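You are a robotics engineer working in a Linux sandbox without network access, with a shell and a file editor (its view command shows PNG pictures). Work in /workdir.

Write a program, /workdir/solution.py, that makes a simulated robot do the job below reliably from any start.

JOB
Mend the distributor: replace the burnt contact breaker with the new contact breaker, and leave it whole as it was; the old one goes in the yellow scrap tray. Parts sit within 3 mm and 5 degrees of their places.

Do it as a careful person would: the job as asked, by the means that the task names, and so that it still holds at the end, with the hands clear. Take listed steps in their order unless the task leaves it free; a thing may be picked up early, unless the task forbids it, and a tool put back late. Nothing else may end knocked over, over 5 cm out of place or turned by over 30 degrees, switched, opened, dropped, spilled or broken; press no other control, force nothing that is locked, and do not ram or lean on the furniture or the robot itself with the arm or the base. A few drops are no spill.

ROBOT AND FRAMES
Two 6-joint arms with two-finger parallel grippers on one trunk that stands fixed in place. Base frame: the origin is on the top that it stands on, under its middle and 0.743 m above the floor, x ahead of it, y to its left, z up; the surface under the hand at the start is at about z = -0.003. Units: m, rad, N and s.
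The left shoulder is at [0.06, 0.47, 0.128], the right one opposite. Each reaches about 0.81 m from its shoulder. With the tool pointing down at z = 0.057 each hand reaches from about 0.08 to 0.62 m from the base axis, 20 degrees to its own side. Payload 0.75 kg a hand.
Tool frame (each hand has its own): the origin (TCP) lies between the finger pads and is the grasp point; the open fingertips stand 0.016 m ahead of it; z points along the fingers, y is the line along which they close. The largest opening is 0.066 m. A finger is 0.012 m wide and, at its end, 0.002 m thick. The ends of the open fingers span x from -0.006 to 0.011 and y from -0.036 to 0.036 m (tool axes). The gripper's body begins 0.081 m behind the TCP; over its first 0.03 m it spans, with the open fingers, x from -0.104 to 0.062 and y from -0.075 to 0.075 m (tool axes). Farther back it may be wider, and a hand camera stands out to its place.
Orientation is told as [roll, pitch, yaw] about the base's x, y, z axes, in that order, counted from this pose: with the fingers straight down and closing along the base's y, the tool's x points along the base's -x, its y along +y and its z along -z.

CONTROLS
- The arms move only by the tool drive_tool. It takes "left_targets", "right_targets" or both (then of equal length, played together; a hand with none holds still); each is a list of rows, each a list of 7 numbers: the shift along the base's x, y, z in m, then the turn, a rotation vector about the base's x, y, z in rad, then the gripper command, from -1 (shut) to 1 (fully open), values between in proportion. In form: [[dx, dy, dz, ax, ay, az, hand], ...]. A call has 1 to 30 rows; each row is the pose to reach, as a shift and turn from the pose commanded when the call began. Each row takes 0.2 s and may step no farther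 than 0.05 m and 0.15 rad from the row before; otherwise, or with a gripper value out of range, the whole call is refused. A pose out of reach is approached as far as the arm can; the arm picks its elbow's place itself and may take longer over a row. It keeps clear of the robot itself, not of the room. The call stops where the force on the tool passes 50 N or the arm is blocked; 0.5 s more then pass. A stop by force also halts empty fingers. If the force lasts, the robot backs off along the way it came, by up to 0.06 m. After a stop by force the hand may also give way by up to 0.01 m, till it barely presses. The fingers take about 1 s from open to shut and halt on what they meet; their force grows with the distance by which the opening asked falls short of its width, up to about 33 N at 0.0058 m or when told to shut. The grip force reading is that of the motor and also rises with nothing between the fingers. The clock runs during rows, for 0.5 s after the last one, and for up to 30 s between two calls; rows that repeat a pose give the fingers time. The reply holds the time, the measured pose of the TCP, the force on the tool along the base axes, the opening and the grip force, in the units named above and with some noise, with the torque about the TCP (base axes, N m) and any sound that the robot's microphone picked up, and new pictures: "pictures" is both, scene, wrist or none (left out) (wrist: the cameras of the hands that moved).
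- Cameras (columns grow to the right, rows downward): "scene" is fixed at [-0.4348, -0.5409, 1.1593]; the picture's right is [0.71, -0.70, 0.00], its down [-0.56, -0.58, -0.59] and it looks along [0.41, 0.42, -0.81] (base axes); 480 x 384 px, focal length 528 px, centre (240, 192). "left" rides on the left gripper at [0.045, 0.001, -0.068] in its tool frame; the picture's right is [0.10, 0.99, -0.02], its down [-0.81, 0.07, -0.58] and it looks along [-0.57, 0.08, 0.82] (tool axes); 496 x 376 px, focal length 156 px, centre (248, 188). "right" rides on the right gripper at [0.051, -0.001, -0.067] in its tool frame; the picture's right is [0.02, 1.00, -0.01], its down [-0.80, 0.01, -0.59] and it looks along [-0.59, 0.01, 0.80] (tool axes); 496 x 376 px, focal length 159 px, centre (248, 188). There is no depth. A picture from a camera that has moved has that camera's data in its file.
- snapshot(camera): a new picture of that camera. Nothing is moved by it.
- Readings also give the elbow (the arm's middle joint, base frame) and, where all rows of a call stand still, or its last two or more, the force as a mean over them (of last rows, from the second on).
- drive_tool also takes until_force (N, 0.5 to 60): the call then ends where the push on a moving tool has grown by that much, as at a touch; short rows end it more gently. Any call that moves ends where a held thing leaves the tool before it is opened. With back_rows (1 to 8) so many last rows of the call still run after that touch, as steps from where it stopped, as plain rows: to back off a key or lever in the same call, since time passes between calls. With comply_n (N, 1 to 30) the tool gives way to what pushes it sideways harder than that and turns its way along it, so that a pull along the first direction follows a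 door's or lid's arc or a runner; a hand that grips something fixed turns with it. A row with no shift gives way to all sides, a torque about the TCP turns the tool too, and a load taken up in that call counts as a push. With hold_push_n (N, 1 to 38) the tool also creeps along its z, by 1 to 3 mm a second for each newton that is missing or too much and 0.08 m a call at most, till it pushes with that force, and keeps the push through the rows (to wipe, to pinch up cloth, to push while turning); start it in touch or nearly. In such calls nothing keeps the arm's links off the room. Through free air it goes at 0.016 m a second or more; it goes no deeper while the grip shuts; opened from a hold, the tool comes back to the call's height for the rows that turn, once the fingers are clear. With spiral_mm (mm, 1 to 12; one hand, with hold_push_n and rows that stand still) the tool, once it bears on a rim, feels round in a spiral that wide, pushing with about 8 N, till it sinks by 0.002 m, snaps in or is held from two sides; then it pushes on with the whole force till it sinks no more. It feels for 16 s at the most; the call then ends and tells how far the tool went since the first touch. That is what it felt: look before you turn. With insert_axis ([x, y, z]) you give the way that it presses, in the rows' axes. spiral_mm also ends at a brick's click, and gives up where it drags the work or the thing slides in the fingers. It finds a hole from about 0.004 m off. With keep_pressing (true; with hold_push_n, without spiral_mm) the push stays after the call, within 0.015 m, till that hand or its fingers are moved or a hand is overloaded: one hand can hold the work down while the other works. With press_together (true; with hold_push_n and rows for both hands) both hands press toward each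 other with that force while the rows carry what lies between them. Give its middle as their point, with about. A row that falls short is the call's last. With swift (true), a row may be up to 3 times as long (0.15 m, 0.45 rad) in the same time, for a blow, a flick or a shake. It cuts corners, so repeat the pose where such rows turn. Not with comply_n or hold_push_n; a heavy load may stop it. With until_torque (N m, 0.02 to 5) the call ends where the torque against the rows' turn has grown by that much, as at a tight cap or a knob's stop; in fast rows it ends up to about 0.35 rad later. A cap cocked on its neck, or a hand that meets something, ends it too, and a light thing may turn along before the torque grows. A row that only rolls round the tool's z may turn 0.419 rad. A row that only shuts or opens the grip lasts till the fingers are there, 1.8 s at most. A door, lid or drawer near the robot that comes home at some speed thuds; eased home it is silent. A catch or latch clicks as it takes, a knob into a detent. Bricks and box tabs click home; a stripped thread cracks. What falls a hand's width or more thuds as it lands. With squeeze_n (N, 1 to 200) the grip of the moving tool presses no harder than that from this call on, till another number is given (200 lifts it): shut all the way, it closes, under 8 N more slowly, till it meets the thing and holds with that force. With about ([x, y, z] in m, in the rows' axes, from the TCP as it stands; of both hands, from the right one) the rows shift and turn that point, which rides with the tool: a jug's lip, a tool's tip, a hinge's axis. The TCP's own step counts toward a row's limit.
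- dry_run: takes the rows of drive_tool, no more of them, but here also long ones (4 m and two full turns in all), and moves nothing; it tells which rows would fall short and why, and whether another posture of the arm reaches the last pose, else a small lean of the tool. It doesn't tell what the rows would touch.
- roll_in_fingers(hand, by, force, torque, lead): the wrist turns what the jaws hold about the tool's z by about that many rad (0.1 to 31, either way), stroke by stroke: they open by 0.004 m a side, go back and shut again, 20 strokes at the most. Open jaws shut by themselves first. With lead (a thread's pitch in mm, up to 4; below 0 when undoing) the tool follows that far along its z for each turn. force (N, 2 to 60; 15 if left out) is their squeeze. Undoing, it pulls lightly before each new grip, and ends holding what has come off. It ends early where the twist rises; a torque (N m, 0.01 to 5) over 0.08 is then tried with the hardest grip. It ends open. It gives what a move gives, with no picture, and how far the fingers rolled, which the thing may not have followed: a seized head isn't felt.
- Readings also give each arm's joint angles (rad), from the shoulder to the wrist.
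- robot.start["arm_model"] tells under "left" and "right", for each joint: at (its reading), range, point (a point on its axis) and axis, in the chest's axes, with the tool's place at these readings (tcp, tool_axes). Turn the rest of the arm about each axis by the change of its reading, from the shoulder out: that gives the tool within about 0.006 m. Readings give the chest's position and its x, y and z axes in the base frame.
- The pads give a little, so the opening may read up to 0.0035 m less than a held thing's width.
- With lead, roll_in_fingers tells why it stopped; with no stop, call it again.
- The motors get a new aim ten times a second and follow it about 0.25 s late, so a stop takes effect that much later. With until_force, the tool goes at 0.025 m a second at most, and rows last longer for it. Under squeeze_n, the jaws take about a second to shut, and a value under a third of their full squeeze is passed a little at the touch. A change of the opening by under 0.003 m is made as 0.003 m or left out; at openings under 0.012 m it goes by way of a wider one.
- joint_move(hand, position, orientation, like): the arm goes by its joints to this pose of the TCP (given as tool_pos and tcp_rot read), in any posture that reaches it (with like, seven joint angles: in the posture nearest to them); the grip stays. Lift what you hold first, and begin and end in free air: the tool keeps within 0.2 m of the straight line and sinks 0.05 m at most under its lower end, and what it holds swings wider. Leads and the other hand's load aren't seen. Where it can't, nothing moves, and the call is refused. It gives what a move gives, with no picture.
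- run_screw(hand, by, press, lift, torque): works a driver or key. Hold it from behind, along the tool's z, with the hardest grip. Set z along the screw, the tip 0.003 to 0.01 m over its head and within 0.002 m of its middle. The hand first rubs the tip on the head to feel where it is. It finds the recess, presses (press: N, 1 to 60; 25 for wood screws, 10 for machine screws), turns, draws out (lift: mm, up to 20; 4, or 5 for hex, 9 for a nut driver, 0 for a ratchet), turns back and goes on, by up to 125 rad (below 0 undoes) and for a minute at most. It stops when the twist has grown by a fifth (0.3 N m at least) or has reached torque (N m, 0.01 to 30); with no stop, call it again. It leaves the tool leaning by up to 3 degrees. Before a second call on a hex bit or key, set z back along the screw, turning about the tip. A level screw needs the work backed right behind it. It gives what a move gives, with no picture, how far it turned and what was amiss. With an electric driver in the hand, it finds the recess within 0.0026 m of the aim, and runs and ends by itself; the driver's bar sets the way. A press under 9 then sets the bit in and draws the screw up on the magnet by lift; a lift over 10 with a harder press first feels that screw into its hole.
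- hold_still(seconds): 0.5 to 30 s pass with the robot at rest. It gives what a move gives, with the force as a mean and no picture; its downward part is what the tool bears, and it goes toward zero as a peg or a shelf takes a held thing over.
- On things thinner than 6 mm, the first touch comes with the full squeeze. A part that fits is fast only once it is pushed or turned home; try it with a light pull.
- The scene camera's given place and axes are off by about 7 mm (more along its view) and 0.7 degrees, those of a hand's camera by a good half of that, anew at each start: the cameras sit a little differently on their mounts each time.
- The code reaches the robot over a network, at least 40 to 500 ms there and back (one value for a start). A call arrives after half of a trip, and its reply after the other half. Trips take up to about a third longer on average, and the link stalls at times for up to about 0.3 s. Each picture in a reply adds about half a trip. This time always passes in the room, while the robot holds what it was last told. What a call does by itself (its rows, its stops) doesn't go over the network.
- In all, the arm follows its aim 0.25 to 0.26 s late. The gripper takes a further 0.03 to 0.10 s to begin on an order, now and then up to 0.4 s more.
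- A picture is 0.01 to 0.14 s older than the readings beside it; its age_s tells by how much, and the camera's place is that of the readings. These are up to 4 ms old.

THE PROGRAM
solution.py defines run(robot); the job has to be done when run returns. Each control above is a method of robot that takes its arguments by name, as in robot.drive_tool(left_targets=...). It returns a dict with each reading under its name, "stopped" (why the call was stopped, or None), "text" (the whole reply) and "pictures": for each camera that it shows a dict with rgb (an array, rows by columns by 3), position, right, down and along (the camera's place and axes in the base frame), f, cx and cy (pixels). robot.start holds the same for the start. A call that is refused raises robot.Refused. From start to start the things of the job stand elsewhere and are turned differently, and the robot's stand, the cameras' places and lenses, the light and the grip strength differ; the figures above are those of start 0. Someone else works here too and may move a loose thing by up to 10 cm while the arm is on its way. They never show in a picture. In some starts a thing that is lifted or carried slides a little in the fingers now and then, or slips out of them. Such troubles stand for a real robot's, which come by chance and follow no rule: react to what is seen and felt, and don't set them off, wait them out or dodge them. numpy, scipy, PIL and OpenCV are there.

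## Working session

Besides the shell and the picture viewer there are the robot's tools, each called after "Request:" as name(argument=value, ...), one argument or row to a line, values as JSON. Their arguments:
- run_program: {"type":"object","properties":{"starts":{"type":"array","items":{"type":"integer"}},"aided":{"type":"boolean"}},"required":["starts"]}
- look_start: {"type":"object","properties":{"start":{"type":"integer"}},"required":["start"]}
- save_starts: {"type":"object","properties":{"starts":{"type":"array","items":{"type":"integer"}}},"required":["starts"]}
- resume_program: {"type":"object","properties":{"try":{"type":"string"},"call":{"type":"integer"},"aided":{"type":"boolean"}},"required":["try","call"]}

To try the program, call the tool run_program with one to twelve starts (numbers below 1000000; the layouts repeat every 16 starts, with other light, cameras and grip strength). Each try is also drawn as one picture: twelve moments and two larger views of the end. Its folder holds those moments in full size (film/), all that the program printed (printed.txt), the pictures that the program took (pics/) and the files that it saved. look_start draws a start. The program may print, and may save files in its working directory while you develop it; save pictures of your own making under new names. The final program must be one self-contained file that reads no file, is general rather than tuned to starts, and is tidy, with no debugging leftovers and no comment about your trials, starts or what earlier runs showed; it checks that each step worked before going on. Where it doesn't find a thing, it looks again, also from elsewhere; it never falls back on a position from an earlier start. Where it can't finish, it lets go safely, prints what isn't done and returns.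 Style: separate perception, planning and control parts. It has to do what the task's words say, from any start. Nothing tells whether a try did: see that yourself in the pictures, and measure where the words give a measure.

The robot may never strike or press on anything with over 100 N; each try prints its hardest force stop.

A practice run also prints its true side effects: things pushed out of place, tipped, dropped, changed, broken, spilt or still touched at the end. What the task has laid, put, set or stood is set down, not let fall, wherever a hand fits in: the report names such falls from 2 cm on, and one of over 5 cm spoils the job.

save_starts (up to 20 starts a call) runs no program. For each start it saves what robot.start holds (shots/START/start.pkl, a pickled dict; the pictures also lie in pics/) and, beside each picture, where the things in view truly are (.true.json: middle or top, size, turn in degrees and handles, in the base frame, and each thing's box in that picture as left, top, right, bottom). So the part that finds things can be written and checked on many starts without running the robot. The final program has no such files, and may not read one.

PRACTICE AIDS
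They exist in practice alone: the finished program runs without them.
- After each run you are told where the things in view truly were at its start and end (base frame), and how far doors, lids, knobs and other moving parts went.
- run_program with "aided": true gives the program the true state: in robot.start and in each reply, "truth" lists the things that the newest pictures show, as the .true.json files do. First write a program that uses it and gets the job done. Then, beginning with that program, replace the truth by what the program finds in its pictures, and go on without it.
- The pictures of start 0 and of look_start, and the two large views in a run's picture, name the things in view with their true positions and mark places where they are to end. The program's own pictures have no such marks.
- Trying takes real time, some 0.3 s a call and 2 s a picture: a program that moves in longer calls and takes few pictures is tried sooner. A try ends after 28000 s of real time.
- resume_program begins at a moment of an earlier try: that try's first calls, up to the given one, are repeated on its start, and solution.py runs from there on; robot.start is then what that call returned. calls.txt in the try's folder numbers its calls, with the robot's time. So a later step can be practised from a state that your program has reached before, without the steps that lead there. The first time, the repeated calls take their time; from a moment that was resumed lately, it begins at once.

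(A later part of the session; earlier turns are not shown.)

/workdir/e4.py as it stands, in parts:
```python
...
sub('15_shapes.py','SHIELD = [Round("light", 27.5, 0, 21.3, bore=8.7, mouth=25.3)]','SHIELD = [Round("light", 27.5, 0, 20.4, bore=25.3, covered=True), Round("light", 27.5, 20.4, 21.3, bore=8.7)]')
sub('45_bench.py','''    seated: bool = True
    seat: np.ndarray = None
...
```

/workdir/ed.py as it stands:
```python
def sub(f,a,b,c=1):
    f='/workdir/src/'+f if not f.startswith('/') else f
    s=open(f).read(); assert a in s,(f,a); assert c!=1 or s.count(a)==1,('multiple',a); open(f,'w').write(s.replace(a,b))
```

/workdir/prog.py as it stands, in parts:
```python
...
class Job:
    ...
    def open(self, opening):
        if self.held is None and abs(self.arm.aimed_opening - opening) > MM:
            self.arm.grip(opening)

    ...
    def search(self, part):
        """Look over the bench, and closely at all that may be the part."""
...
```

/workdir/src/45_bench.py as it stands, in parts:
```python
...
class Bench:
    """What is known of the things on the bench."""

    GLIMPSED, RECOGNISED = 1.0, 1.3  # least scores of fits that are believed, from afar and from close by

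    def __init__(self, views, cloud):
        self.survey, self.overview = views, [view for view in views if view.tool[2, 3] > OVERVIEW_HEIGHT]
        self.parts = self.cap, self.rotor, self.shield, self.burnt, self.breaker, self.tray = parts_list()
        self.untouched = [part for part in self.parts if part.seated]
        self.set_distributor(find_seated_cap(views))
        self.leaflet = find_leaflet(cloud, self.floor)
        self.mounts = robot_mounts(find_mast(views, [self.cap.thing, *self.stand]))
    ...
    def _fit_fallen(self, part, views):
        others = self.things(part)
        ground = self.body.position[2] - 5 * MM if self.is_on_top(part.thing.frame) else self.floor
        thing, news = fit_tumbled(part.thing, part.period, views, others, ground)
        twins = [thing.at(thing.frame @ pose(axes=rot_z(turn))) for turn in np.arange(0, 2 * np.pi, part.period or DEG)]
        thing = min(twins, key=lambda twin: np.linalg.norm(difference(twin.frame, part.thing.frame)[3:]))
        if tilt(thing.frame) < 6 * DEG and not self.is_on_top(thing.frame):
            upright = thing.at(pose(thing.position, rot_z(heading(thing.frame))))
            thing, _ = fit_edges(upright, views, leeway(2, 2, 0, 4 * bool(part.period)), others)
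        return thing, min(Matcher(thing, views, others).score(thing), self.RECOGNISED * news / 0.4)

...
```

View /workdir/runs/036_start127/film.png

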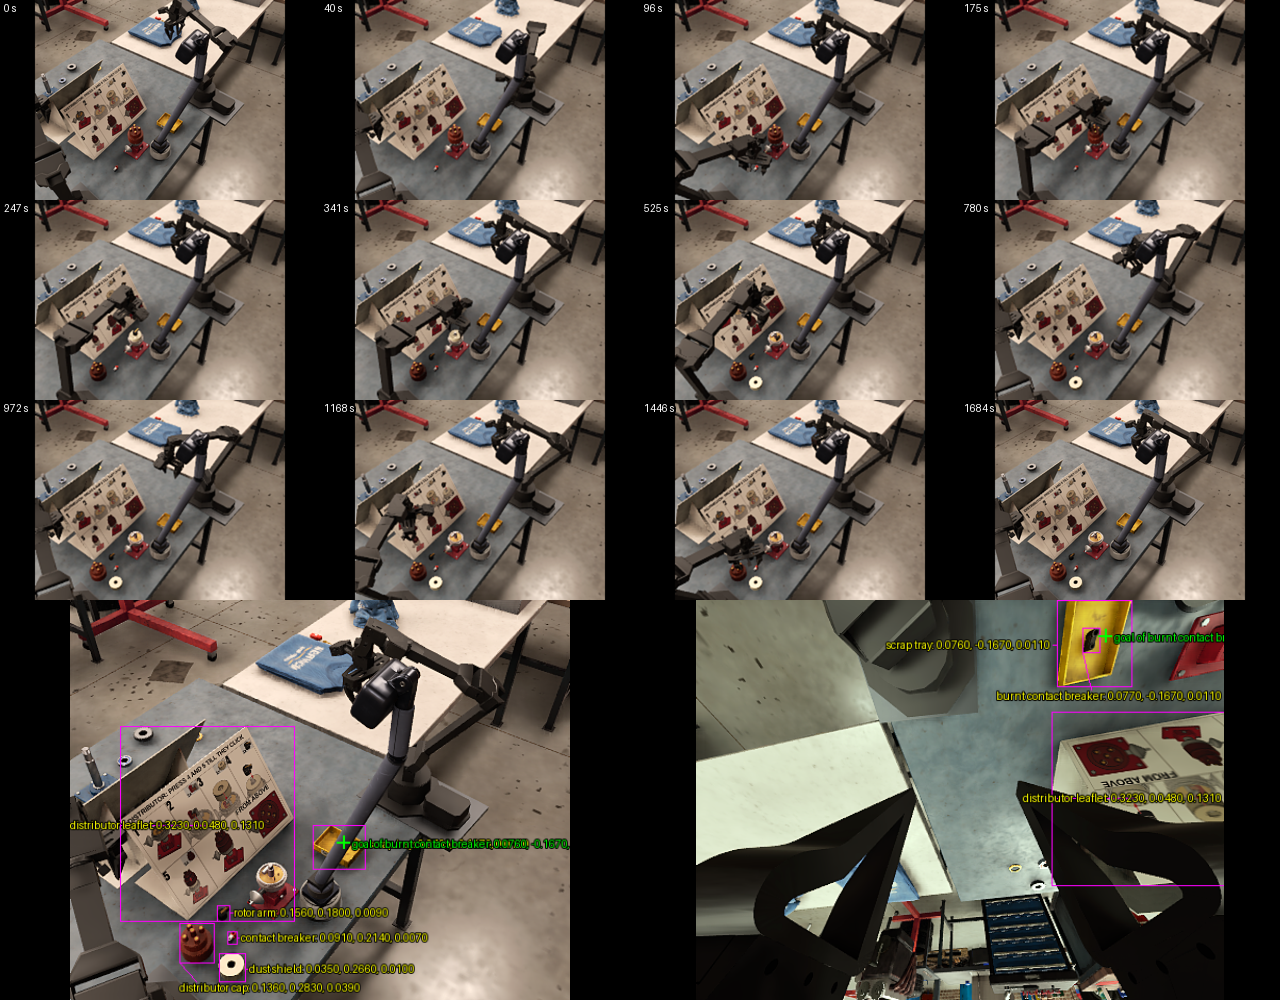

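```bash
cd /workdir && cat > t74.py <<'E'
import glob,re,collections,numpy as np
D=collections.defaultdict(list)
num=r'\[([^\]]*)\]'
for f in sorted(glob.glob('runs/0[23]*/out.txt')):
    run=f.split('/')[1]
    if int(run[:3])<27: continue
    last=None
    for l in open(f):
        m=re.search(r'(settle|fallen).*?views '+num+r'.*score (-?[\d.]+)',l)
        if m:
            c=re.search(r' c '+num,l)
            last=(m.group(1),np.array((c or m).group(1 if c else 2).split(),float),float(m.group(3)))
        m=re.search(r'measure (.*?) (True|False) .*TRUE '+num,l)
        if m and last:
            t=np.array(m.group(3).split(),float)
            ok=np.hypot(*(t-last[1])[:2])<12
            where='top' if t[2]>60 else 'table'
            D[m.group(1),last[0],where if ok else 'FALSE'].append((last[2],run)); last=None
for k in sorted(D):
    v=sorted(D[k]); s=np.array([x[0] for x in v])
    print(k,len(v),'min %.2f p10 %.2f med %.2f max %.2f'%(s[0],np.percentile(s,10),np.median(s),s[-1]), v[-3:] if k[2]=='FALSE' else v[:3])
E
python t74.py
```

```text
('burnt breaker', 'fallen', 'FALSE') 12 min -2.08 p10 -1.68 med -0.20 max 0.57 [(0.13, '036_start127'), (0.56, '036_start127'), (0.57, '036_start127')]
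('burnt breaker', 'fallen', 'table') 8 min 1.27 p10 1.27 med 1.67 max 1.84 [(1.27, '036_start127'), (1.27, '036_start127'), (1.3, '036_start127')]
('burnt breaker', 'fallen', 'top') 4 min 1.60 p10 1.63 med 1.75 max 1.81 [(1.6, '029_start16'), (1.69, '036_start127'), (1.8, '036_start127')]
('burnt breaker', 'settle', 'table') 73 min 1.37 p10 1.54 med 1.71 max 2.06 [(1.37, '031_start109'), (1.44, '036_start128'), (1.5, '031_start107')]
('burnt breaker', 'settle', 'top') 45 min 1.44 p10 1.56 med 1.73 max 2.08 [(1.44, '036_start128'), (1.51, '031_start108'), (1.53, '036_start127')]
('cap', 'fallen', 'FALSE') 11 min -2.74 p10 -2.44 med -1.31 max 0.22 [(-0.99, '036_start130'), (-0.98, '030_start23'), (0.22, '030_start25')]
('cap', 'fallen', 'table') 26 min 2.29 p10 2.43 med 2.58 max 2.86 [(2.29, '036_start121'), (2.36, '036_start121'), (2.41, '030_start21')]
('cap', 'fallen', 'top') 8 min 2.15 p10 2.16 med 2.23 max 2.32 [(2.15, '036_start126'), (2.16, '029_start16'), (2.17, '030_start21')]
('cap', 'settle', 'FALSE') 6 min -0.49 p10 -0.38 med 0.65 max 2.40 [(1.07, '030_start25'), (2.38, '036_start122'), (2.4, '034_start106')]
('cap', 'settle', 'table') 30 min 2.23 p10 2.42 med 2.53 max 2.67 [(2.23, '031_start108'), (2.34, '027_start3'), (2.41, '028_start15')]
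('cap', 'settle', 'top') 83 min 1.99 p10 2.16 med 2.26 max 2.51 [(1.99, '036_start122'), (2.01, '036_start122'), (2.02, '027_start3')]
('dust shield', 'fallen', 'FALSE') 6 min -1.72 p10 -1.65 med -1.04 max 0.77 [(-0.98, '029_start16'), (-0.57, '030_start21'), (0.77, '036_start132')]
('dust shield', 'fallen', 'table') 15 min 2.53 p10 2.93 med 3.26 max 3.43 [(2.53, '036_start122'), (2.89, '036_start122'), (3.0, '029_start16')]
('dust shield', 'fallen', 'top') 6 min 2.26 p10 2.35 med 2.70 max 3.19 [(2.26, '036_start129'), (2.45, '029_start16'), (2.52, '029_start16')]
('dust shield', 'settle', 'table') 33 min 2.63 p10 3.02 med 3.28 max 3.57 [(2.63, '036_start122'), (3.01, '027_start7'), (3.01, '031_start109')]
('dust shield', 'settle', 'top') 82 min 2.00 p10 2.53 med 2.87 max 3.25 [(2.0, '031_start107'), (2.35, '031_start107'), (2.49, '034_start107')]
('new breaker', 'fallen', 'FALSE') 15 min -1.84 p10 -0.60 med 0.45 max 0.97 [(0.93, '029_start16'), (0.95, '036_start121'), (0.97, '036_start128')]
('new breaker', 'fallen', 'table') 19 min 1.92 p10 1.95 med 2.17 max 2.42 [(1.92, '036_start121'), (1.93, '036_start132'), (1.96, '036_start128')]
('new breaker', 'fallen', 'top') 3 min 1.25 p10 1.26 med 1.30 max 1.91 [(1.25, '030_start19'), (1.3, '030_start19'), (1.91, '030_start19')]
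('new breaker', 'settle', 'FALSE') 1 min 0.36 p10 0.36 med 0.36 max 0.36 [(0.36, '031_start105')]
('new breaker', 'settle', 'table') 57 min 1.91 p10 1.99 med 2.14 max 2.43 [(1.91, '027_start7'), (1.92, '031_start101'), (1.95, '028_start6')]
('new breaker', 'settle', 'top') 36 min 1.51 p10 1.71 med 1.88 max 2.18 [(1.51, '034_start107'), (1.66, '031_start107'), (1.68, '036_start125')]
('rotor arm', 'fallen', 'FALSE') 15 min -1.04 p10 -0.80 med -0.52 max 0.80 [(0.31, '029_start16'), (0.73, '036_start123'), (0.8, '036_start123')]
('rotor arm', 'fallen', 'table') 21 min 1.26 p10 2.03 med 2.37 max 2.76 [(1.26, '036_start123'), (1.28, '036_start123'), (2.03, '030_start19')]
('rotor arm', 'fallen', 'top') 8 min 2.40 p10 2.42 med 2.48 max 2.67 [(2.4, '036_start125'), (2.43, '029_start16'), (2.43, '029_start16')]
('rotor arm', 'settle', 'FALSE') 3 min -0.08 p10 0.40 med 2.30 max 2.87 [(-0.08, '034_start109'), (2.3, '036_start123'), (2.87, '034_start106')]
('rotor arm', 'settle', 'table') 29 min 2.32 p10 2.38 med 2.52 max 2.78 [(2.32, '034_start102'), (2.36, '034_start111'), (2.36, '034_start120')]
('rotor arm', 'settle', 'top') 85 min 2.12 p10 2.44 med 2.60 max 2.81 [(2.12, '036_start122'), (2.14, '036_start122'), (2.26, '034_start111')]
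```

```bash
cd /workdir && cat ed.py && python - <<'E'
from ed import sub
sub('45_bench.py','GLIMPSED, RECOGNISED = 1.0, 1.3 ','GLIMPSED, RECOGNISED = 1.0, 1.15 ')
sub('45_bench.py','self.RECOGNISED * news / 0.4)','3.25 * news)')
E
./lg 036_start130 64 2000 | cut -c1-230 | head -70
```

```text
def sub(f,a,b,c=1):
    f='/workdir/src/'+f if not f.startswith('/') else f
    s=open(f).read(); assert a in s,(f,a); assert c!=1 or s.count(a)==1,('multiple',a); open(f,'w').write(s.replace(a,b))
#64   distributor [137.65  81.00  89.63] yaw -85.7 tilt 0.0 s 1.100 TRUE [137.00  81.00  89.00] yaw -85.0 tilt 0
#64   spot tray [ 156.45 -191.04   -6.52] yaw 80.3 tilt 0.0 TRUE [ 157.00 -193.00   -7.00] yaw -99.0 tilt 0
#64   spot breaker [  15.67 -121.44   -7.57] yaw 135.7 tilt 0.0 TRUE [  16.00 -123.00   -7.00] yaw 135.0 tilt 0
#64 ===== 1 take off the cap t=122
#64   choose_grip cap L w 54.2 [137.90  77.61 143.73] yaw -86 lean 0 cpu 0.6
#72   distributor [137.67  81.01  89.70] yaw -85.8 tilt 0.0 s 1.100 TRUE [137.00  81.00  89.00] yaw -85.0 tilt 0
#72   measure cap True [137.79  81.16  90.06] yaw -85.9 tilt 0.0 TRUE [137.00  81.00  89.00] yaw -85.0 tilt 0
#72   choose_grip cap L w 54.2 [138.03  77.79 144.17] yaw -86 lean 0 cpu 0.6
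#97    grip 0.0 -> 59.4 {'squeeze_n': 200}
   #99 t=200.5 drive_tool: heard: pop
#113   in hand: moved [0.20 0.32 0.20] [-0.02 -0.17 -0.21] score 1.86 [137.50  81.53 146.59] yaw -85.6 tilt 0.2 TRUE [136.00  80.00 146.00] yaw -85.0 tilt 0 w 59.4
#118 DROP cap mid [165.91 197.01 189.52] yaw -77 lean 0
   #119 t=223.4 drive_tool: heard: thud
#119 !!!! cap: dropped on purpose; trying again
#120    grip 66.0 -> 64.4 {}
#169   suspects cap 24 views [[138, 81, 90], [198, 128, -6]] TRUE [227.00 134.00 -31.00] yaw -147.0 tilt 110
#178   fallen cap 4 views [177.28 137.21 134.47] yaw 51.3 tilt 114.4 c [211.37 118.69 116.90] score -0.99 cpu 29
#178   measure cap False [137.67  81.01  90.06] yaw -76.8 tilt 0.0 TRUE [227.00 134.00 -31.00] yaw -147.0 tilt 110
#186   fallen cap 4 views [188.72 126.86  41.72] yaw 123.8 tilt 109.6 c [228.33 133.27  27.44] score 2.63 cpu 19
#186   measure cap True [188.72 126.86  41.72] yaw 123.8 tilt 109.6 TRUE [227.00 134.00 -31.00] yaw -147.0 tilt 110
#197   fallen cap 4 views [188.31 126.58  41.72] yaw 123.2 tilt 110.3 c [227.71 133.11  26.94] score 2.72 cpu 20
#197   measure cap True [188.31 126.58  41.72] yaw 123.2 tilt 110.3 TRUE [227.00 134.00 -31.00] yaw -147.0 tilt 110
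#197   choose_grip cap L w 54.2 [240.79 138.65  29.90] yaw -162 lean 25 cpu 5.6
#222    grip 0.0 -> 59.0 {'squeeze_n': 200}
#231   in hand: moved [ 0.02  0.07 -0.10] [-0.03 -0.10  0.13] score 0.92 [187.89 128.06  59.09] yaw 122.9 tilt 110.5 TRUE [226.00 134.00 -10.00] yaw -166.0 tilt 112 w 59.0
#236   in hand: moved [ 0.05  0.27 -0.06] [-0.01 -0.01 -0.00] score 1.18 [192.51 246.04  63.15] yaw 147.9 tilt 110.2 TRUE [187.00 285.00 -16.00] yaw -131.0 tilt 109 w 59.0
#241    creep l -> False dir [ 0.03 -0.02 -1.00] miss [ 0.42 -0.90 13.97] [-0.49  0.13 -0.08] 27.0/3 20.9/2 17.7/2 14.6/3 13.9/15
#243    grip 66.0 -> 66.1 {}
#271   fallen cap 4 views [188.37 243.21  40.93] yaw 153.8 tilt 109.4 c [185.90 283.31  26.81] score 2.76 cpu 20
#271   measure cap True [188.37 243.21  40.93] yaw 153.8 tilt 109.4 TRUE [183.00 283.00 -32.00] yaw -117.0 tilt 109
#271   choose_grip cap L w 54.2 [188.78 303.71  28.77] yaw -96 lean 55 cpu 0.7
#292    grip 0.0 -> 59.2 {'squeeze_n': 200}
#301   in hand: moved [-1.36 -0.04  1.12] [ 0.07 -0.28  0.26] score 1.50 [188.05 241.87  59.34] yaw 155.0 tilt 110.0 TRUE [184.00 282.00 -14.00] yaw -115.0 tilt 110 w 59.2
#303   in hand: moved [ 0.35 -0.06 -0.17] [-0.12  0.02 -0.06] score 0.96 [192.07 286.17  11.45] yaw -1.0 tilt 0.4 TRUE [192.00 279.00  -6.00] yaw 89.0 tilt 27 w 59.0
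#305    creep l -> False dir [-0.09 -0.03 -1.00] miss [ 2.76  0.03 26.38] [ 0.32 -0.25 -0.62] 26.5/3 26.5/16
#306 !!!! cap: it did not come to rest where it should; trying again
#307   in hand: moved [ 0.28 -0.09 -0.05] [-0.03 -0.02 -0.09] score 1.00 [190.17 286.29   8.12] yaw -0.3 tilt 0.7 TRUE [190.00 279.00  -9.00] yaw 89.0 tilt 27 w 59.0
#310   in hand: moved [-0.17 -0.01  0.20] [-0.00 -0.13 -0.11] score 0.87 [115.32 261.01  11.12] yaw -90.0 tilt 0.5 TRUE [107.00 259.00  -5.00] yaw 2.0 tilt 25 w 59.0
#312    creep l -> False dir [-0.04 -0.03 -1.00] miss [ 0.16 -0.69 26.10] [ 0.74 -0.41 -0.82] 26.6/3 26.0/22
#313 !!!! cap: it did not come to rest where it should; trying again
#314   in hand: moved [-0.24 -0.07  0.11] [-0.01 -0.17 -0.01] score 0.87 [114.12 259.80   9.95] yaw -90.5 tilt 0.2 TRUE [106.00 258.00  -6.00] yaw 1.0 tilt 24 w 59.0
#316   in hand: moved [ 0.41 -0.00  0.16] [-0.00  0.15  0.04] score 0.85 [ 30.00 285.38  12.03] yaw -30.0 tilt 0.3 TRUE [ 26.00 278.00  -5.00] yaw 62.0 tilt 24 w 59.0
#318    creep l -> False dir [-0.00 -0.00 -1.00] miss [ 0.63 -0.92 26.71] [-0.03 -0.06  0.16] 26.8/4 26.7/23
#319 !!!! cap: it did not come to rest where it should; trying again
#320   in hand: moved [ 0.44 -0.07  0.11] [0.04 0.16 0.02] score 0.88 [ 30.30 285.83   9.57] yaw -29.9 tilt 0.5 TRUE [ 26.00 278.00  -8.00] yaw 62.0 tilt 24 w 59.0
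#323   in hand: moved [0.18 0.02 0.10] [ 0.02  0.10 -0.17] score 0.99 [ 29.90 194.75  10.93] yaw -59.9 tilt 0.1 TRUE [ 24.00 189.00  -6.00] yaw 32.0 tilt 25 w 59.0
#325    creep l -> False dir [-0.02  0.01 -1.00] miss [-0.09 -1.77 27.45] [-0.39  0.21 -0.27] 27.6/4 27.5/18
#326 !!!! cap: it did not come to rest where it should; trying again
#327   in hand: moved [ 0.12 -0.12  0.32] [-0.03  0.20 -0.02] score 0.93 [ 29.21 195.61   9.08] yaw -59.9 tilt 0.4 TRUE [ 23.00 190.00  -8.00] yaw 32.0 tilt 24 w 59.0
#329   in hand: moved [-0.03  0.14 -0.02] [ 0.11 -0.09 -0.28] score 0.94 [ 33.18 111.97   9.35] yaw -119.8 tilt 0.5 TRUE [ 27.00 113.00  -8.00] yaw -28.0 tilt 25 w 59.0
#331    creep l -> False dir [ 0.02 -0.05 -1.00] miss [-1.32 -0.32 27.14] [-0.02 -0.76 -1.31] 28.1/2 27.1/16
#332 !!!! cap: it did not come to rest where it should; trying again
#333   in hand: moved [-0.00 -0.03  0.05] [-0.02 -0.08 -0.03] score 0.94 [ 34.19 113.78   8.37] yaw -120.3 tilt 0.6 TRUE [ 27.00 114.00  -8.00] yaw -28.0 tilt 24 w 59.0
#339   in hand: moved [ -8.09  -0.25 -12.73] [  5.47 -16.61  -1.75] score 1.85 [  30.93 -264.12   11.21] yaw 155.0 tilt 16.9 TRUE [  31.00 -276.00   -6.00] yaw -115.0 tilt 18 w 58.9
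#344   in hand: moved [-0.63 -0.53  0.72] [-0.06 -0.04  0.42] score 1.60 [213.39 -50.97  60.42] yaw -67.6 tilt 109.5 TRUE [173.00 -48.00 -13.00] yaw 24.0 tilt 109 w 58.9
#350    creep l -> False dir [ 0.03 -0.04 -1.00] miss [ 1.11 -1.79 14.21] [-0.54 -0.53 -0.07] 25.6/1 20.2/2 16.6/1 14.8/2 14.4/5 14.1/8
#352    grip 66.0 -> 66.1 {}
#378   fallen cap 4 views [213.11 -46.45  43.98] yaw -87.5 tilt 112.8 c [173.86 -47.23  27.47] score 2.60 cpu 20
#378   measure cap True [213.11 -46.45  43.98] yaw -87.5 tilt 112.8 TRUE [174.00 -47.00 -27.00] yaw 2.0 tilt 112
#378   choose_grip cap R w 54.2 [159.67 -47.59  30.46] yaw 1 lean 13 cpu 4.4
#400    grip 0.0 -> 59.2 {'squeeze_n': 200}
#409   in hand: moved [-0.19 -0.04  0.95] [0.00 0.10 0.00] score 1.46 [214.26 -45.51  61.19] yaw -86.2 tilt 112.9 TRUE [175.00 -46.00 -10.00] yaw 3.0 tilt 112 w 59.2
   #410 t=869.6 drive_tool: stopped in row 6 (right hand): the held thing left the tool; the commanded pose is now the measured one
#410 !!!! cap: the grip has given way; trying again
#411    grip 66.0 -> 65.9 {}
#460   suspects cap 24 views [[138, 81, 90], [154, -66, -6], [160, 128, -6]] TRUE [148.00 -89.00 -27.00] yaw -3.0 tilt 112
#468   fallen cap 4 views [192.43  19.80 160.83] yaw -67.6 tilt 114.8 c [210.30 -14.49 142.99] score -1.31 cpu 28
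#468   measure cap False [137.67  81.01  90.06] yaw -87.9 tilt 0.0 TRUE [148.00 -89.00 -27.00] yaw -3.0 tilt 112
#478   fallen cap 4 views [186.55 -90.90  44.14] yaw 85.7 tilt 113.0 c [147.43 -88.77  27.46] score 2.54 cpu 24
#478   measure cap True [186.55 -90.90  44.14] yaw 85.7 tilt 113.0 TRUE [148.00 -89.00 -27.00] yaw -3.0 tilt 112
```

```bash
cd /workdir && ./lg 036_start130 479 2000 | cut -c1-200 | grep -v 'fallen' | head -40; grep -n '#302' runs/036_start130/out.txt | cut -c1-200
```

```text
#487   measure cap True [186.50 -91.04  43.48] yaw 89.1 tilt 112.8 TRUE [148.00 -89.00 -27.00] yaw -3.0 tilt 112
#487   choose_grip cap R w 54.2 [133.35 -85.94  29.72] yaw -9 lean 19 cpu 4.8
#509    grip 0.0 -> 59.0 {'squeeze_n': 200}
#518   in hand: moved [-0.20  0.60  0.40] [ 0.01 -0.09 -0.72] score 1.45 [187.21 -90.83  60.92] yaw 89.7 tilt 112.7 TRUE [148.00 -89.00 -10.00] yaw -1.0 tilt 112 w 59.0
#525   in hand: moved [ 0.01 -0.16  0.08] [-0.07  0.03 -0.02] score 1.53 [  35.81 -175.65   60.50] yaw -146.6 tilt 110.5 TRUE [  32.00 -216.00  -16.00] yaw 123.0 tilt 110 w 59.0
#531    creep r -> False dir [-0.08  0.03 -1.00] miss [-1.00  1.66 12.88] [ 0.16 -0.04  0.29] 26.4/2 21.6/2 18.7/2 15.6/3 12.9/6 12.7/18
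#533    grip 66.0 -> 66.1 {}
#558   measure cap True [  18.52 -176.28   42.19] yaw 178.8 tilt 112.5 TRUE [  21.00 -216.00  -27.00] yaw 93.0 tilt 112
#558   choose_grip cap R w 54.2 [  20.20 -229.78   28.98] yaw 92 lean 13 cpu 3.3
#580    grip 0.0 -> 59.2 {'squeeze_n': 200}
#589   in hand: moved [ 0.25 -0.59  0.12] [-0.05  0.10  0.26] score 1.56 [  18.64 -175.72   61.45] yaw 179.2 tilt 112.6 TRUE [  20.00 -216.00   -9.00] yaw 93.0 tilt 113 w 59.2
#591   in hand: moved [ 0.08 -0.04  0.07] [-0.16 -0.37 -0.19] score 1.66 [  10.02 -179.95   60.17] yaw -149.0 tilt 110.7 TRUE [  31.00 -215.00   -8.00] yaw 124.0 tilt 110 w 59.2
#597    creep r -> False dir [-0.03 -0.02 -1.00] miss [-0.29  2.62 11.65] [ 0.78 -0.06  0.21] 27.2/2 19.2/2 16.1/0 13.5/1 12.0/8 11.7/17
#599    grip 66.0 -> 66.1 {}
#624   measure cap True [   9.14 -173.91   41.82] yaw -142.6 tilt 110.3 TRUE [  29.00 -209.00  -28.00] yaw 131.0 tilt 111
#624   choose_grip cap R w 54.2 [  36.01 -217.66   29.01] yaw -54 lean 53 cpu 1.7
#655    grip 0.0 -> 58.9 {'squeeze_n': 200}
#664   in hand: moved [-0.31 -0.37 -0.77] [-3.62  1.83 -2.45] score 2.21 [   9.84 -173.99   59.46] yaw -155.6 tilt 112.1 TRUE [  29.00 -208.00  -10.00] yaw 119.0 tilt 112 w 58.9
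#667   in hand: moved [ -3.69   0.35 -10.65] [-0.22  4.82 -0.22] score 0.93 [  26.18 -208.97   19.09] yaw 60.6 tilt 4.4 TRUE [  31.00 -214.00   -5.00] yaw -31.0 tilt 22 w 58.9
#669    creep r -> False dir [-0.04 -0.01 -1.00] miss [-0.13  1.22 25.13] [ 0.40 -0.45  0.50] 26.4/2 25.1/14
#670 !!!! cap: it did not come to rest where it should; trying again
#671   in hand: moved [  5.62   1.21 -16.78] [ 2.74 22.20  2.60] score 1.74 [  19.08 -202.15   12.31] yaw 58.3 tilt 21.6 TRUE [  29.00 -215.00   -6.00] yaw -31.0 tilt 22 w 58.9
#676   in hand: moved [ 0.23  0.06 -0.34] [-0.01  0.15  0.04] score 2.57 [214.24 -52.52  60.90] yaw 56.7 tilt 110.1 TRUE [175.00 -55.00 -16.00] yaw -35.0 tilt 109 w 58.9
#681    creep r -> False dir [-0.02  0.02 -1.00] miss [ 0.83  0.20 14.35] [ 0.12 -0.54  0.31] 27.7/1 20.1/1 16.8/2 14.1/2 14.4/7
#683    grip 66.0 -> 66.1 {}
#710   measure cap True [215.07 -52.10  41.94] yaw 61.7 tilt 109.7 TRUE [176.00 -56.00 -32.00] yaw -25.0 tilt 109
#710   choose_grip cap R w 54.2 [155.23 -60.99  30.01] yaw -3 lean 49 cpu 2.1
#732    grip 0.0 -> 61.4 {'squeeze_n': 200}
#741   in hand: moved [-0.09  0.49  0.08] [ 0.01 -0.01 -0.28] score 0.62 [215.34 -64.05  55.67] yaw 50.6 tilt 104.9 TRUE [176.00 -56.00 -14.00] yaw -25.0 tilt 109 w 61.4
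#746   in hand: moved [-1.42  0.66  3.05] [ 9.05 -0.04 -5.73] score 0.75 [  30.06 -292.30    9.56] yaw 69.9 tilt 0.5 TRUE [  30.00 -292.00   -1.00] yaw -33.0 tilt 15 w 61.2
#749    creep r -> False dir [-0.02 -0.00 -1.00] miss [-1.18 -2.60 21.89] [-0.14 -0.88 -0.68] 26.9/2 23.4/8 21.8/14
#750 !!!! cap: it did not come to rest where it should; trying again
#751   in hand: moved [ 0.42  0.62 -0.28] [ 0.07  0.34 -0.49] score 0.63 [  27.85 -295.03   11.31] yaw 59.9 tilt 1.6 TRUE [  28.00 -295.00   -1.00] yaw -32.0 tilt 14 w 60.5
#754   in hand: moved [0.24 0.63 0.05] [ 0.15  0.14 -0.59] score 0.68 [ 67.32 -84.83  20.15] yaw -29.7 tilt 0.2 TRUE [ 67.00 -84.00   8.00] yaw -122.0 tilt 13 w 60.5
#760    creep r -> False dir [-0.04 -0.04 -1.00] miss [ 0.19 -0.92 21.44] [-0.76  0.07 -0.47] 26.0/1 21.7/7 21.4/9
#761 !!!! cap: it did not come to rest where it should; trying again
#762   in hand: moved [ 0.29  0.53 -0.15] [ 0.18  0.01 -0.66] score 0.72 [ 69.22 -86.47   7.72] yaw -29.5 tilt 0.8 TRUE [ 69.00 -85.00  -4.00] yaw -121.0 tilt 13 w 60.5
#770   in hand: moved [ 0.26  0.37 -0.12] [ 0.00  0.01 -0.11] score 0.63 [115.42  -4.91  65.36] yaw 163.1 tilt 110.5 TRUE [140.00 -35.00 -18.00] yaw 85.0 tilt 112 w 60.5
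#776    creep r -> False dir [ 0.05 -0.02 -1.00] miss [ 0.48  1.75 13.63] [ 0.37  0.41 -0.67] 25.4/1 20.5/1 17.9/1 14.7/2 14.1/6 13.6/9
#778    grip 66.0 -> 66.1 {}
128:#302    travel l [191.76 275.35  73.80] yaw -75 lean 60 miss [ 2.77  0.95 -0.43]
```

```bash
cd /workdir && ./lg 036_start131 134 2000 | cut -c1-260 | grep -v 'fallen' | head -64
```

```text
#147   measure rotor arm True [121.09 -25.14 122.30] yaw -89.3 tilt 0.5 TRUE [120.00 -34.00 123.00] yaw -89.0 tilt 0
#147   choose_grip rotor arm L w 21.6 [121.29 -28.48 140.95] yaw -89 lean 1 cpu 0.1
#148    grip 31.1 -> 30.9 {}
#163    grip 0.0 -> 22.8 {'squeeze_n': 200}
   #165 t=278.9 drive_tool: heard: pop
#172   in hand: moved [ 0.37 -0.16 -0.46] [-0.04  0.03  0.00] score 1.71 [121.14 -24.74 141.21] yaw -89.3 tilt 0.5 TRUE [121.00 -34.00 141.00] yaw -89.0 tilt 0 w 22.8
#178 DROP rotor arm mid [118.62 145.87 157.40] yaw -78 lean 0
   #179 t=294.4 drive_tool: heard: thud
#179 !!!! rotor arm: dropped on purpose; trying again
#180    grip 31.1 -> 30.6 {}
#182    grip 66.0 -> 65.6 {}
#230   suspects rotor arm 24 views [[121, -26, 122], [22, 266, -1], [132, 234, -1], [152, 94, -1], [134, 54, -1]] TRUE [ 17.00 268.00  -9.00] yaw -75.0 tilt 90
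#238   measure rotor arm False [120.58 -25.82 122.30] yaw -78.1 tilt 0.0 TRUE [ 17.00 268.00  -9.00] yaw -75.0 tilt 90
#252   measure rotor arm True [ 29.00 279.99   9.87] yaw -158.8 tilt 88.0 TRUE [ 17.00 268.00  -9.00] yaw -75.0 tilt 90
   #258 t=522.8 drive_tool: left hand out of reach, approached as far as the arm can: row 11 (row 11: the arm would meet the robot's body; short by 0.004 m and 0.105 rad)
#258 !!!! rotor arm: the left arm fell short; trying again
   #263 t=534.1 drive_tool: left hand out of reach, approached as far as the arm can: row 10 (row 10: the arm would meet the robot's body; short by 0.004 m and 0.105 rad)
#263 !!!! rotor arm: the left arm fell short; trying again
   #264 t=535.2 drive_tool: left hand out of reach, approached as far as the arm can: row 1 (row 1: the arm would meet the robot's body; short by 0.016 m and 0.035 rad)
#264 !!!! rotor arm: the left arm fell short; trying again
   #265 t=536.3 drive_tool: left hand out of reach, approached as far as the arm can: row 1 (row 1: the arm would meet the robot's body; short by 0.016 m and 0.035 rad)
#265 !!!! rotor arm: the left arm fell short; trying again
   #266 t=537.4 drive_tool: left hand out of reach, approached as far as the arm can: row 1 (row 1: the arm would meet the robot's body; short by 0.014 m and 0.035 rad)
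#266 !!!! rotor arm: the left arm fell short; trying again
   #271 t=549.0 drive_tool: left hand out of reach, approached as far as the arm can: row 10 (row 10: the arm would meet the robot's body; short by 0.003 m and 0.087 rad)
#271 !!!! rotor arm: the left arm fell short; trying again
   #272 t=550.1 drive_tool: left hand out of reach, approached as far as the arm can: row 1 (row 1: the arm would meet the robot's body; short by 0.012 m and 0.035 rad)
#272 !!!! rotor arm: the left arm fell short; trying again
   #277 t=561.4 drive_tool: left hand out of reach, approached as far as the arm can: row 10 (row 10: the arm would meet the robot's body; short by 0.004 m and 0.087 rad)
#277 !!!! rotor arm: the left arm fell short; trying again
   #282 t=572.8 drive_tool: left hand out of reach, approached as far as the arm can: row 10 (row 10: the arm would meet the robot's body; short by 0.004 m and 0.105 rad)
#282 !!!! rotor arm: the left arm fell short; trying again
   #283 t=573.9 drive_tool: left hand out of reach, approached as far as the arm can: row 1 (row 1: the arm would meet the robot's body; short by 0.016 m and 0.035 rad)
#283 !!!! rotor arm: the left arm fell short; trying again
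   #284 t=575.0 drive_tool: left hand out of reach, approached as far as the arm can: row 1 (row 1: the arm would meet the robot's body; short by 0.016 m and 0.035 rad)
#284 !!!! rotor arm: the left arm fell short; trying again
   #289 t=586.6 drive_tool: left hand out of reach, approached as far as the arm can: row 10 (row 10: the arm would meet the robot's body; short by 0.003 m and 0.087 rad)
#289 !!!! rotor arm: the left arm fell short; trying again
   #294 t=598.1 drive_tool: left hand out of reach, approached as far as the arm can: row 10 (row 10: the arm would meet the robot's body; short by 0.005 m and 0.122 rad)
#294 !!!! rotor arm: the left arm fell short; trying again
   #295 t=599.1 drive_tool: left hand out of reach, approached as far as the arm can: row 1 (row 1: the arm would meet the robot's body; short by 0.01 m and 0.035 rad)
#295 !!!! rotor arm: the left arm fell short; trying again
   #300 t=610.9 drive_tool: left hand out of reach, approached as far as the arm can: row 11 (row 11: the arm would meet the robot's body; short by 0.006 m and 0.122 rad)
#300 !!!! rotor arm: the left arm fell short; trying again
#300 !!!! Stopped: the rotor arm did not get to its place. Not done: take off the rotor arm, take off the dust shield, put the burnt breaker in the tray, fit the new breaker, put the dust shield back, put the rotor arm back, put the cap back, see that the burn
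```

```bash
cd /workdir && ./lg 036_start131 239 272 f | cut -c1-200; grep -n "def robot_mounts" -A22 src/15_shapes.py; grep -n "def guarded_hand" -B22 -A14 src/15_shapes.py; ./lg 036_start130 664 667 f | cut -c1-200
```

```text
#241    travel r [ 200.00 -400.00  310.00] yaw -0 lean 0 miss [-0.25  0.72  0.36]
#242    travel l [ 98.32 324.64 141.98] yaw -60 lean 0 miss [-1.04  0.34 -0.36]
#243   has_moved cap False TRUE [113.00 288.00  -2.00] yaw -60.0 tilt 0
#244    travel l [-11.49 240.39  72.60] yaw 30 lean 0 miss [-0.05  0.33  0.64]
#246    travel l [ 23.16 260.39  72.60] yaw -90 lean 0 miss [0.62 0.39 0.33]
#248    travel l [ 57.80 280.39  72.60] yaw -150 lean 0 miss [0.93 1.15 0.35]
#250    travel l [109.76 210.39 132.60] yaw -79 lean 0 miss [-1.51  0.46  0.27]
#251    travel l [109.76 210.39  72.60] yaw 150 lean 0 miss [ 1.00 -1.19 -0.48]
#252   fallen rotor arm 4 views [ 29.00 279.99   9.87] yaw -158.8 tilt 88.0 c [ 20.27 271.94   8.12] score 2.76 cpu 32
#252   measure rotor arm True [ 29.00 279.99   9.87] yaw -158.8 tilt 88.0 TRUE [ 17.00 268.00  -9.00] yaw -75.0 tilt 90
#253    travel l [109.76 210.39 132.60] yaw 150 lean 0 miss [ 0.18  0.51 -2.08]
#254    travel l [ 98.32 324.64 141.98] yaw -60 lean 0 miss [ 0.28  0.07 -0.14]
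#255   has_moved cap False TRUE [113.00 288.00  -2.00] yaw -60.0 tilt 0
#256    travel l [-19.73 271.94  53.42] yaw -0 lean 0 miss [ 0.42 -0.40  0.44]
   #258 t=522.8 drive_tool: left hand out of reach, approached as far as the arm can: row 11 (row 11: the arm would meet the robot's body; short by 0.004 m and 0.105 rad)
#258 !!!! rotor arm: the left arm fell short; trying again
#259    travel l [ 98.32 324.64 141.98] yaw -60 lean 0 miss [ 0.72  3.59 -0.64]
#260   has_moved cap False TRUE [113.00 288.00  -2.00] yaw -60.0 tilt 0
#261    travel l [-19.73 271.94  53.42] yaw -0 lean 0 miss [ 1.46  2.42 -1.10]
   #263 t=534.1 drive_tool: left hand out of reach, approached as far as the arm can: row 10 (row 10: the arm would meet the robot's body; short by 0.004 m and 0.105 rad)
#263 !!!! rotor arm: the left arm fell short; trying again
   #264 t=535.2 drive_tool: left hand out of reach, approached as far as the arm can: row 1 (row 1: the arm would meet the robot's body; short by 0.016 m and 0.035 rad)
#264 !!!! rotor arm: the left arm fell short; trying again
   #265 t=536.3 drive_tool: left hand out of reach, approached as far as the arm can: row 1 (row 1: the arm would meet the robot's body; short by 0.016 m and 0.035 rad)
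#265 !!!! rotor arm: the left arm fell short; trying again
   #266 t=537.4 drive_tool: left hand out of reach, approached as far as the arm can: row 1 (row 1: the arm would meet the robot's body; short by 0.014 m and 0.035 rad)
#266 !!!! rotor arm: the left arm fell short; trying again
#267    travel l [ 98.32 324.64 141.98] yaw -60 lean 0 miss [ 0.84  3.36 -0.75]
#268   has_moved cap False TRUE [113.00 288.00  -2.00] yaw -60.0 tilt 0
#269    travel l [-19.73 271.94  53.42] yaw -0 lean 0 miss [-0.96  2.15 -0.52]
   #271 t=549.0 drive_tool: left hand out of reach, approached as far as the arm can: row 10 (row 10: the arm would meet the robot's body; short by 0.003 m and 0.087 rad)
#271 !!!! rotor arm: the left arm fell short; trying again
   #272 t=550.1 drive_tool: left hand out of reach, approached as far as the arm can: row 1 (row 1: the arm would meet the robot's body; short by 0.012 m and 0.035 rad)
#272 !!!! rotor arm: the left arm fell short; trying again
240:def robot_mounts(base):
241-    """The mast between the arms, and the arms' feet."""
242-    return [Thing([Round("black", 55, -12, 0), *MAST_FOOT, Round("black", 44, 45, 57), Round("black", 34, 57, 94)], base),
243-            Thing([Round("light", 19, low, low + 25) for low in range(0, 300, 25)], base @ pose(0.09 * UP, rot_y(-18 * DEG))),
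244-            *(Thing(ARM_FOOT, base @ pose([0, y, 0])) for y in (-0.47, 0.47))]
245-
246-
247-FULL_OPENING = 0.066
248-FINGER_SEEN = [[(8.3, 15, 1.0), (-1.4, 15, 1.0), (-11.5, -56, 14), (25.3, -43, 11.5)],  # x, z, thickness
249-               [(25.3, -43, 11.5), (-11.5, -56, 14), (-11, -75, 30), (27, -75, 30), (34, -54, 24), (33, -49, 18)]]
250-FINGER_HULL = [[(9, 15.5, 2), (-3, 15.5, 2), (-24, -52, 25), (31, -52, 25)],
251-               [(31, -52, 25), (-24, -52, 25), (-24, -77, 25), (31, -77, 25)]]
252-
253-
254-def finger(outline, side, opening):
255-    inner = opening / MM / 2
256-    return Loft("black", [(x, side * inner, z) for x, z, _ in outline],
257-                [(x, side * (inner + thickness), z) for x, z, thickness in outline])
258-
259-
260-@functools.lru_cache
261-def fingers(opening):
262-    """The fingers as they look, in the tool's axes."""
259-
260-@functools.lru_cache
261-def fingers(opening):
262-    """The fingers as they look, in the tool's axes."""
263-    return Thing([finger(outline, side, opening) for outline in FINGER_SEEN for side in (-1, 1)], pose())
264-
265-
266-@functools.lru_cache
267-def jaws(opening):
268-    """The room that the fingers take, in the tool's axes."""
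269-    return Thing([finger(outline, side, opening) for outline in FINGER_HULL for side in (-1, 1)], pose())
270-
271-
272-PALM = [block("black", (-21, 21), (-75, 75), (-97, -77)), block("black", (-28, 28), (-28, 28), (-130, -97)),
273-        block("black", (-111, -28), (-24, 24), (-133, -97)), block("black", (36, 62), (-12, 12), (-90, -66)),
274-        Round("black", 40, -235, -130)]
275-FOREARM = [Round("black", 30, low, low + 30) for low in range(0, 300, 60)]
276-PAD_POINT = np.array([3.4, 0, 9]) * MM  # where the pads hold a thing, in the tool's axes
277-FINGERTIP = 15.5 * MM
278-
279-
280-@functools.lru_cache
281:def guarded_hand(opening):
282-    """The padded hand that the robot keeps off its own body, in the tool's axes."""
283-    outline = [(12, 10, 8), (-7, 10, 8), (-30, -52, 34), (33, -52, 34)]
284-    rail = block("black", (-23, 23), (-84, 84), (-100, -73))
285-    return Thing([finger(outline, -1, opening), finger(outline, 1, opening), rail, *PALM[1:]], pose())
286-
287-
#664   in hand: moved [-0.31 -0.37 -0.77] [-3.62  1.83 -2.45] score 2.21 [   9.84 -173.99   59.46] yaw -155.6 tilt 112.1 TRUE [  29.00 -208.00  -10.00] yaw 119.0 tilt 112 w 58.9
#664   choose_way STANDING [  24.75 -209.49   44.99] yaw -50 lean 62 cpu 1.7
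#666    travel r [  24.75 -209.49   62.99] yaw -50 lean 62 miss [ 1.25  0.30 -1.07]
#667   in hand: moved [ -3.69   0.35 -10.65] [-0.22  4.82 -0.22] score 0.93 [  26.18 -208.97   19.09] yaw 60.6 tilt 4.4 TRUE [  31.00 -214.00   -5.00] yaw -31.0 tilt 22 w 58.9
#667   choose_way STANDING [  24.75 -209.49   44.99] yaw -50 lean 62 cpu 1.4
```

```bash
cd /workdir && grep -n "^ARM_FOOT" -A3 src/15_shapes.py; sed -n '258,259p;264,266p' runs/036_start131/calls.txt | cut -c1-1500; grep -h "robot's body\|out of reach" runs/03[1-6]*/out.txt -c; grep -l "out of reach" runs/0[23]*/out.txt
```

```text
236:ARM_FOOT = [block("black", (-100, 165), (-107, 107), (-20, 8)), Round("black", 98, 8, 80, (60, 0)),
237-            block("black", (-100, 20), (-90, 90), (8, 80))]
238-
239-
258 522.8 s drive_tool
259 525.6 s drive_tool
264 535.2 s drive_tool
265 536.3 s drive_tool
266 537.4 s drive_tool
0
0
0
0
0
0
0
0
0
0
0
0
0
1
0
0
0
0
0
0
0
0
0
0
0
0
0
0
0
0
0
0
0
0
0
0
0
15
0
runs/025_start0/out.txt
runs/033_start104/out.txt
runs/036_start131/out.txt
```

```bash
cd /workdir && for s in 121 129; do n=$(grep '===== 5' runs/036_start$s/out.txt | sed 's/#\([0-9]*\).*/\1/'); echo == $s; ./lg 036_start$s $n 2000 | cut -c1-230 | grep -v 'fallen\|  grip .* {}' | head -44; done
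```

```text
== 121
#492   measure burnt breaker True [  63.22 -126.38    0.84] yaw -0.1 tilt 0.3 TRUE [  61.00 -128.00   -1.00] yaw 0.0 tilt 0
#492 ===== 5 fit the new breaker t=880
#498   choose_grip new breaker L w 25.4 [186.58 154.82  15.42] yaw -72 lean 0 cpu 0.5
#506   measure new breaker True [184.43 157.53  -4.26] yaw -152.5 tilt 0.0 TRUE [185.00 156.00  -5.00] yaw -152.0 tilt 0
#506   choose_grip new breaker L w 25.4 [186.09 154.61  14.91] yaw -73 lean 0 cpu 0.6
#529    grip 0.0 -> 25.2 {'squeeze_n': 200}
#538   in hand: moved [-0.14  0.02 -0.02] [ 0.01 -0.15 -0.63] score 1.97 [184.60 157.38  13.32] yaw -151.7 tilt 0.2 TRUE [185.00 156.00  13.00] yaw -151.0 tilt 0 w 25.2
#545 DROP new breaker mid [189.50 155.66 101.19] yaw -73 lean 0
   #546 t=976.8 drive_tool: heard: thud
#546 !!!! new breaker: dropped on purpose; trying again
#597   suspects new breaker 24 views [[113, 74, 90], [120, 186, -3], [184, 146, -3], [66, -112, -3], [94, 32, -3], [146, 44, -3]] TRUE [127.00 183.00  -7.00] yaw -13.0 tilt 90
#606   measure new breaker False [112.81  73.92  89.58] yaw -151.9 tilt 0.0 TRUE [127.00 183.00  -7.00] yaw -13.0 tilt 90
#621   measure new breaker True [126.13 176.38   1.73] yaw 79.4 tilt 90.8 TRUE [127.00 183.00  -7.00] yaw -13.0 tilt 90
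#637   measure new breaker True [126.29 176.62   1.89] yaw 76.8 tilt 90.3 TRUE [127.00 183.00  -7.00] yaw -13.0 tilt 90
#637   choose_grip new breaker L w 25.4 [126.58 183.72  12.06] yaw -120 lean 0 cpu 1.4
#655    grip 0.0 -> 25.5 {'squeeze_n': 200}
#664   in hand: moved [-0.91  0.16 -0.02] [-0.02 -0.02 -0.81] score 1.45 [121.96 177.09  20.51] yaw 62.6 tilt 90.2 TRUE [124.00 183.00  11.00] yaw -28.0 tilt 90 w 25.5
#677   in hand: moved [-1.49  0.47  2.83] [ 5.34 -0.03 -1.96] score 1.53 [ 78.63 180.64  18.64] yaw 153.2 tilt 90.3 TRUE [ 70.00 183.00   9.00] yaw 60.0 tilt 89 w 24.3
#679   in hand: moved [-0.01  0.04  0.04] [ 0.02 -0.01 -0.04] score 1.58 [ 78.13 181.55  22.17] yaw 153.0 tilt 90.5 TRUE [ 70.00 184.00  13.00] yaw 58.0 tilt 89 w 24.3
#685    creep l -> False dir [-0.02  0.01 -1.00] miss [ 0.03 -0.08 11.56] [ 0.20 -0.05 -0.07] 27.5/3 19.8/3 16.7/2 13.5/3 12.0/10 11.6/21
#716   measure new breaker True [ 76.53 180.01   1.38] yaw -132.0 tilt 94.8 TRUE [ 68.00 184.00  -5.00] yaw 56.0 tilt 90
#716 !!!! Stopped: no hand gets at the new breaker. Not done: fit the new breaker, put the dust shield back, put the rotor arm back, put the cap back, see that the burnt breaker is still in the tray.
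== 129
#489   measure burnt breaker True [ 185.88 -249.17   -1.46] yaw -29.9 tilt 0.1 TRUE [ 179.00 -249.00   -2.00] yaw -30.0 tilt 0
#489 ===== 5 fit the new breaker t=781
#489   choose_grip new breaker R w 25.4 [  17.73 -218.38   13.34] yaw 159 lean 0 cpu 0.2
#497   measure new breaker True [  21.09 -219.01   -6.61] yaw 69.6 tilt 0.0 TRUE [  14.00 -219.00   -7.00] yaw 69.0 tilt 0
#497   choose_grip new breaker R w 25.4 [  17.63 -218.55   13.31] yaw 160 lean 0 cpu 0.2
#513    grip 0.0 -> 27.2 {'squeeze_n': 200}
#522   in hand: moved [-0.88 -0.30  0.01] [ 0.17 -1.41  1.02] score 1.89 [  20.48 -219.78   12.10] yaw 68.4 tilt 1.2 TRUE [  13.00 -220.00   12.00] yaw 69.0 tilt 0 w 27.2
#523 DROP new breaker mid [  60.53 -123.47   90.86] yaw 77 lean 1
#524 !!!! new breaker: dropped on purpose; trying again
#575   suspects new breaker 24 views [[154, 26, 94], [46, -120, -5], [192, 224, -5], [182, -230, -5], [132, -16, -5], [176, -22, -5]] TRUE [  31.00 -120.00   -7.00] yaw 167.0 tilt 180
#583   measure new breaker False [154.16  26.00  94.14] yaw -13.9 tilt 0.0 TRUE [  31.00 -120.00   -7.00] yaw 167.0 tilt 180
#593   measure new breaker True [  37.36 -119.68   11.12] yaw -13.0 tilt 179.8 TRUE [  31.00 -120.00   -7.00] yaw 167.0 tilt 180
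#601   measure new breaker True [  37.35 -119.99   11.25] yaw -12.4 tilt 178.8 TRUE [  31.00 -120.00   -7.00] yaw 167.0 tilt 180
#601   choose_grip new breaker R w 25.4 [  38.81 -116.79    9.83] yaw 78 lean 1 cpu 1.3
#618    grip 0.0 -> 27.2 {'squeeze_n': 200}
#627   in hand: moved [-0.38 -0.15 -0.20] [ 0.09 -0.09  0.67] score 1.95 [  36.22 -119.42   29.45] yaw -12.6 tilt 178.7 TRUE [  31.00 -119.00   11.00] yaw 167.0 tilt 180 w 27.2
#629   in hand: moved [ 0.03  0.01 -0.02] [ 0.08 -0.06  0.07] score 1.86 [  98.64 -159.57   30.16] yaw 0.1 tilt 179.8 TRUE [  93.00 -159.00   11.00] yaw -180.0 tilt 179 w 27.2
#635    creep r -> False dir [ 0.02 -0.02 -1.00] miss [ 0.48  1.87 13.19] [ 0.51  0.04 -0.03] 27.3/3 19.7/2 17.3/4 14.2/3 13.4/8 13.2/15
#662   measure new breaker True [  99.61 -158.26   11.50] yaw 0.2 tilt 179.1 TRUE [  93.00 -158.00   -7.00] yaw 180.0 tilt 180
#662   choose_grip new breaker R w 25.4 [  99.50 -153.62   11.37] yaw -80 lean 50 cpu 0.6
#684    grip 0.0 -> 26.9 {'squeeze_n': 200}
#693   in hand: moved [-0.02 -0.15 -0.44] [-0.02 -0.03  1.37] score 1.67 [ 100.41 -156.59   29.06] yaw -0.6 tilt 179.3 TRUE [  95.00 -157.00   11.00] yaw 180.0 tilt 180 w 26.9
#695   in hand: moved [-2.02  0.30  3.27] [-8.29  1.76 -3.76] score 2.06 [ 110.70 -152.29   26.11] yaw -123.1 tilt 85.6 TRUE [  97.00 -157.00   22.00] yaw -60.0 tilt 88 w 26.9
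#697   in hand: moved [ 0.04 -0.05 -0.07] [-0.01  0.08 -0.28] score 2.00 [ 106.53 -154.79   21.01] yaw -44.9 tilt 88.7 TRUE [  93.00 -159.00   15.00] yaw -58.0 tilt 91 w 26.9
#703    creep r -> False dir [ 0.04 -0.05 -1.00] miss [-0.75 -0.52 12.86] [-0.04  0.26 -0.42] 27.8/2 22.0/3 18.8/3 15.6/2 13.0/3 12.8/13
#729   measure new breaker True [ 106.62 -157.42   -0.94] yaw -130.4 tilt 88.9 TRUE [  92.00 -162.00   -8.00] yaw -56.0 tilt 90
#729 !!!! Stopped: no hand gets at the new breaker. Not done: fit the new breaker, put the dust shield back, put the rotor arm back, put the cap back, see that the burnt breaker is still in the tray.
```

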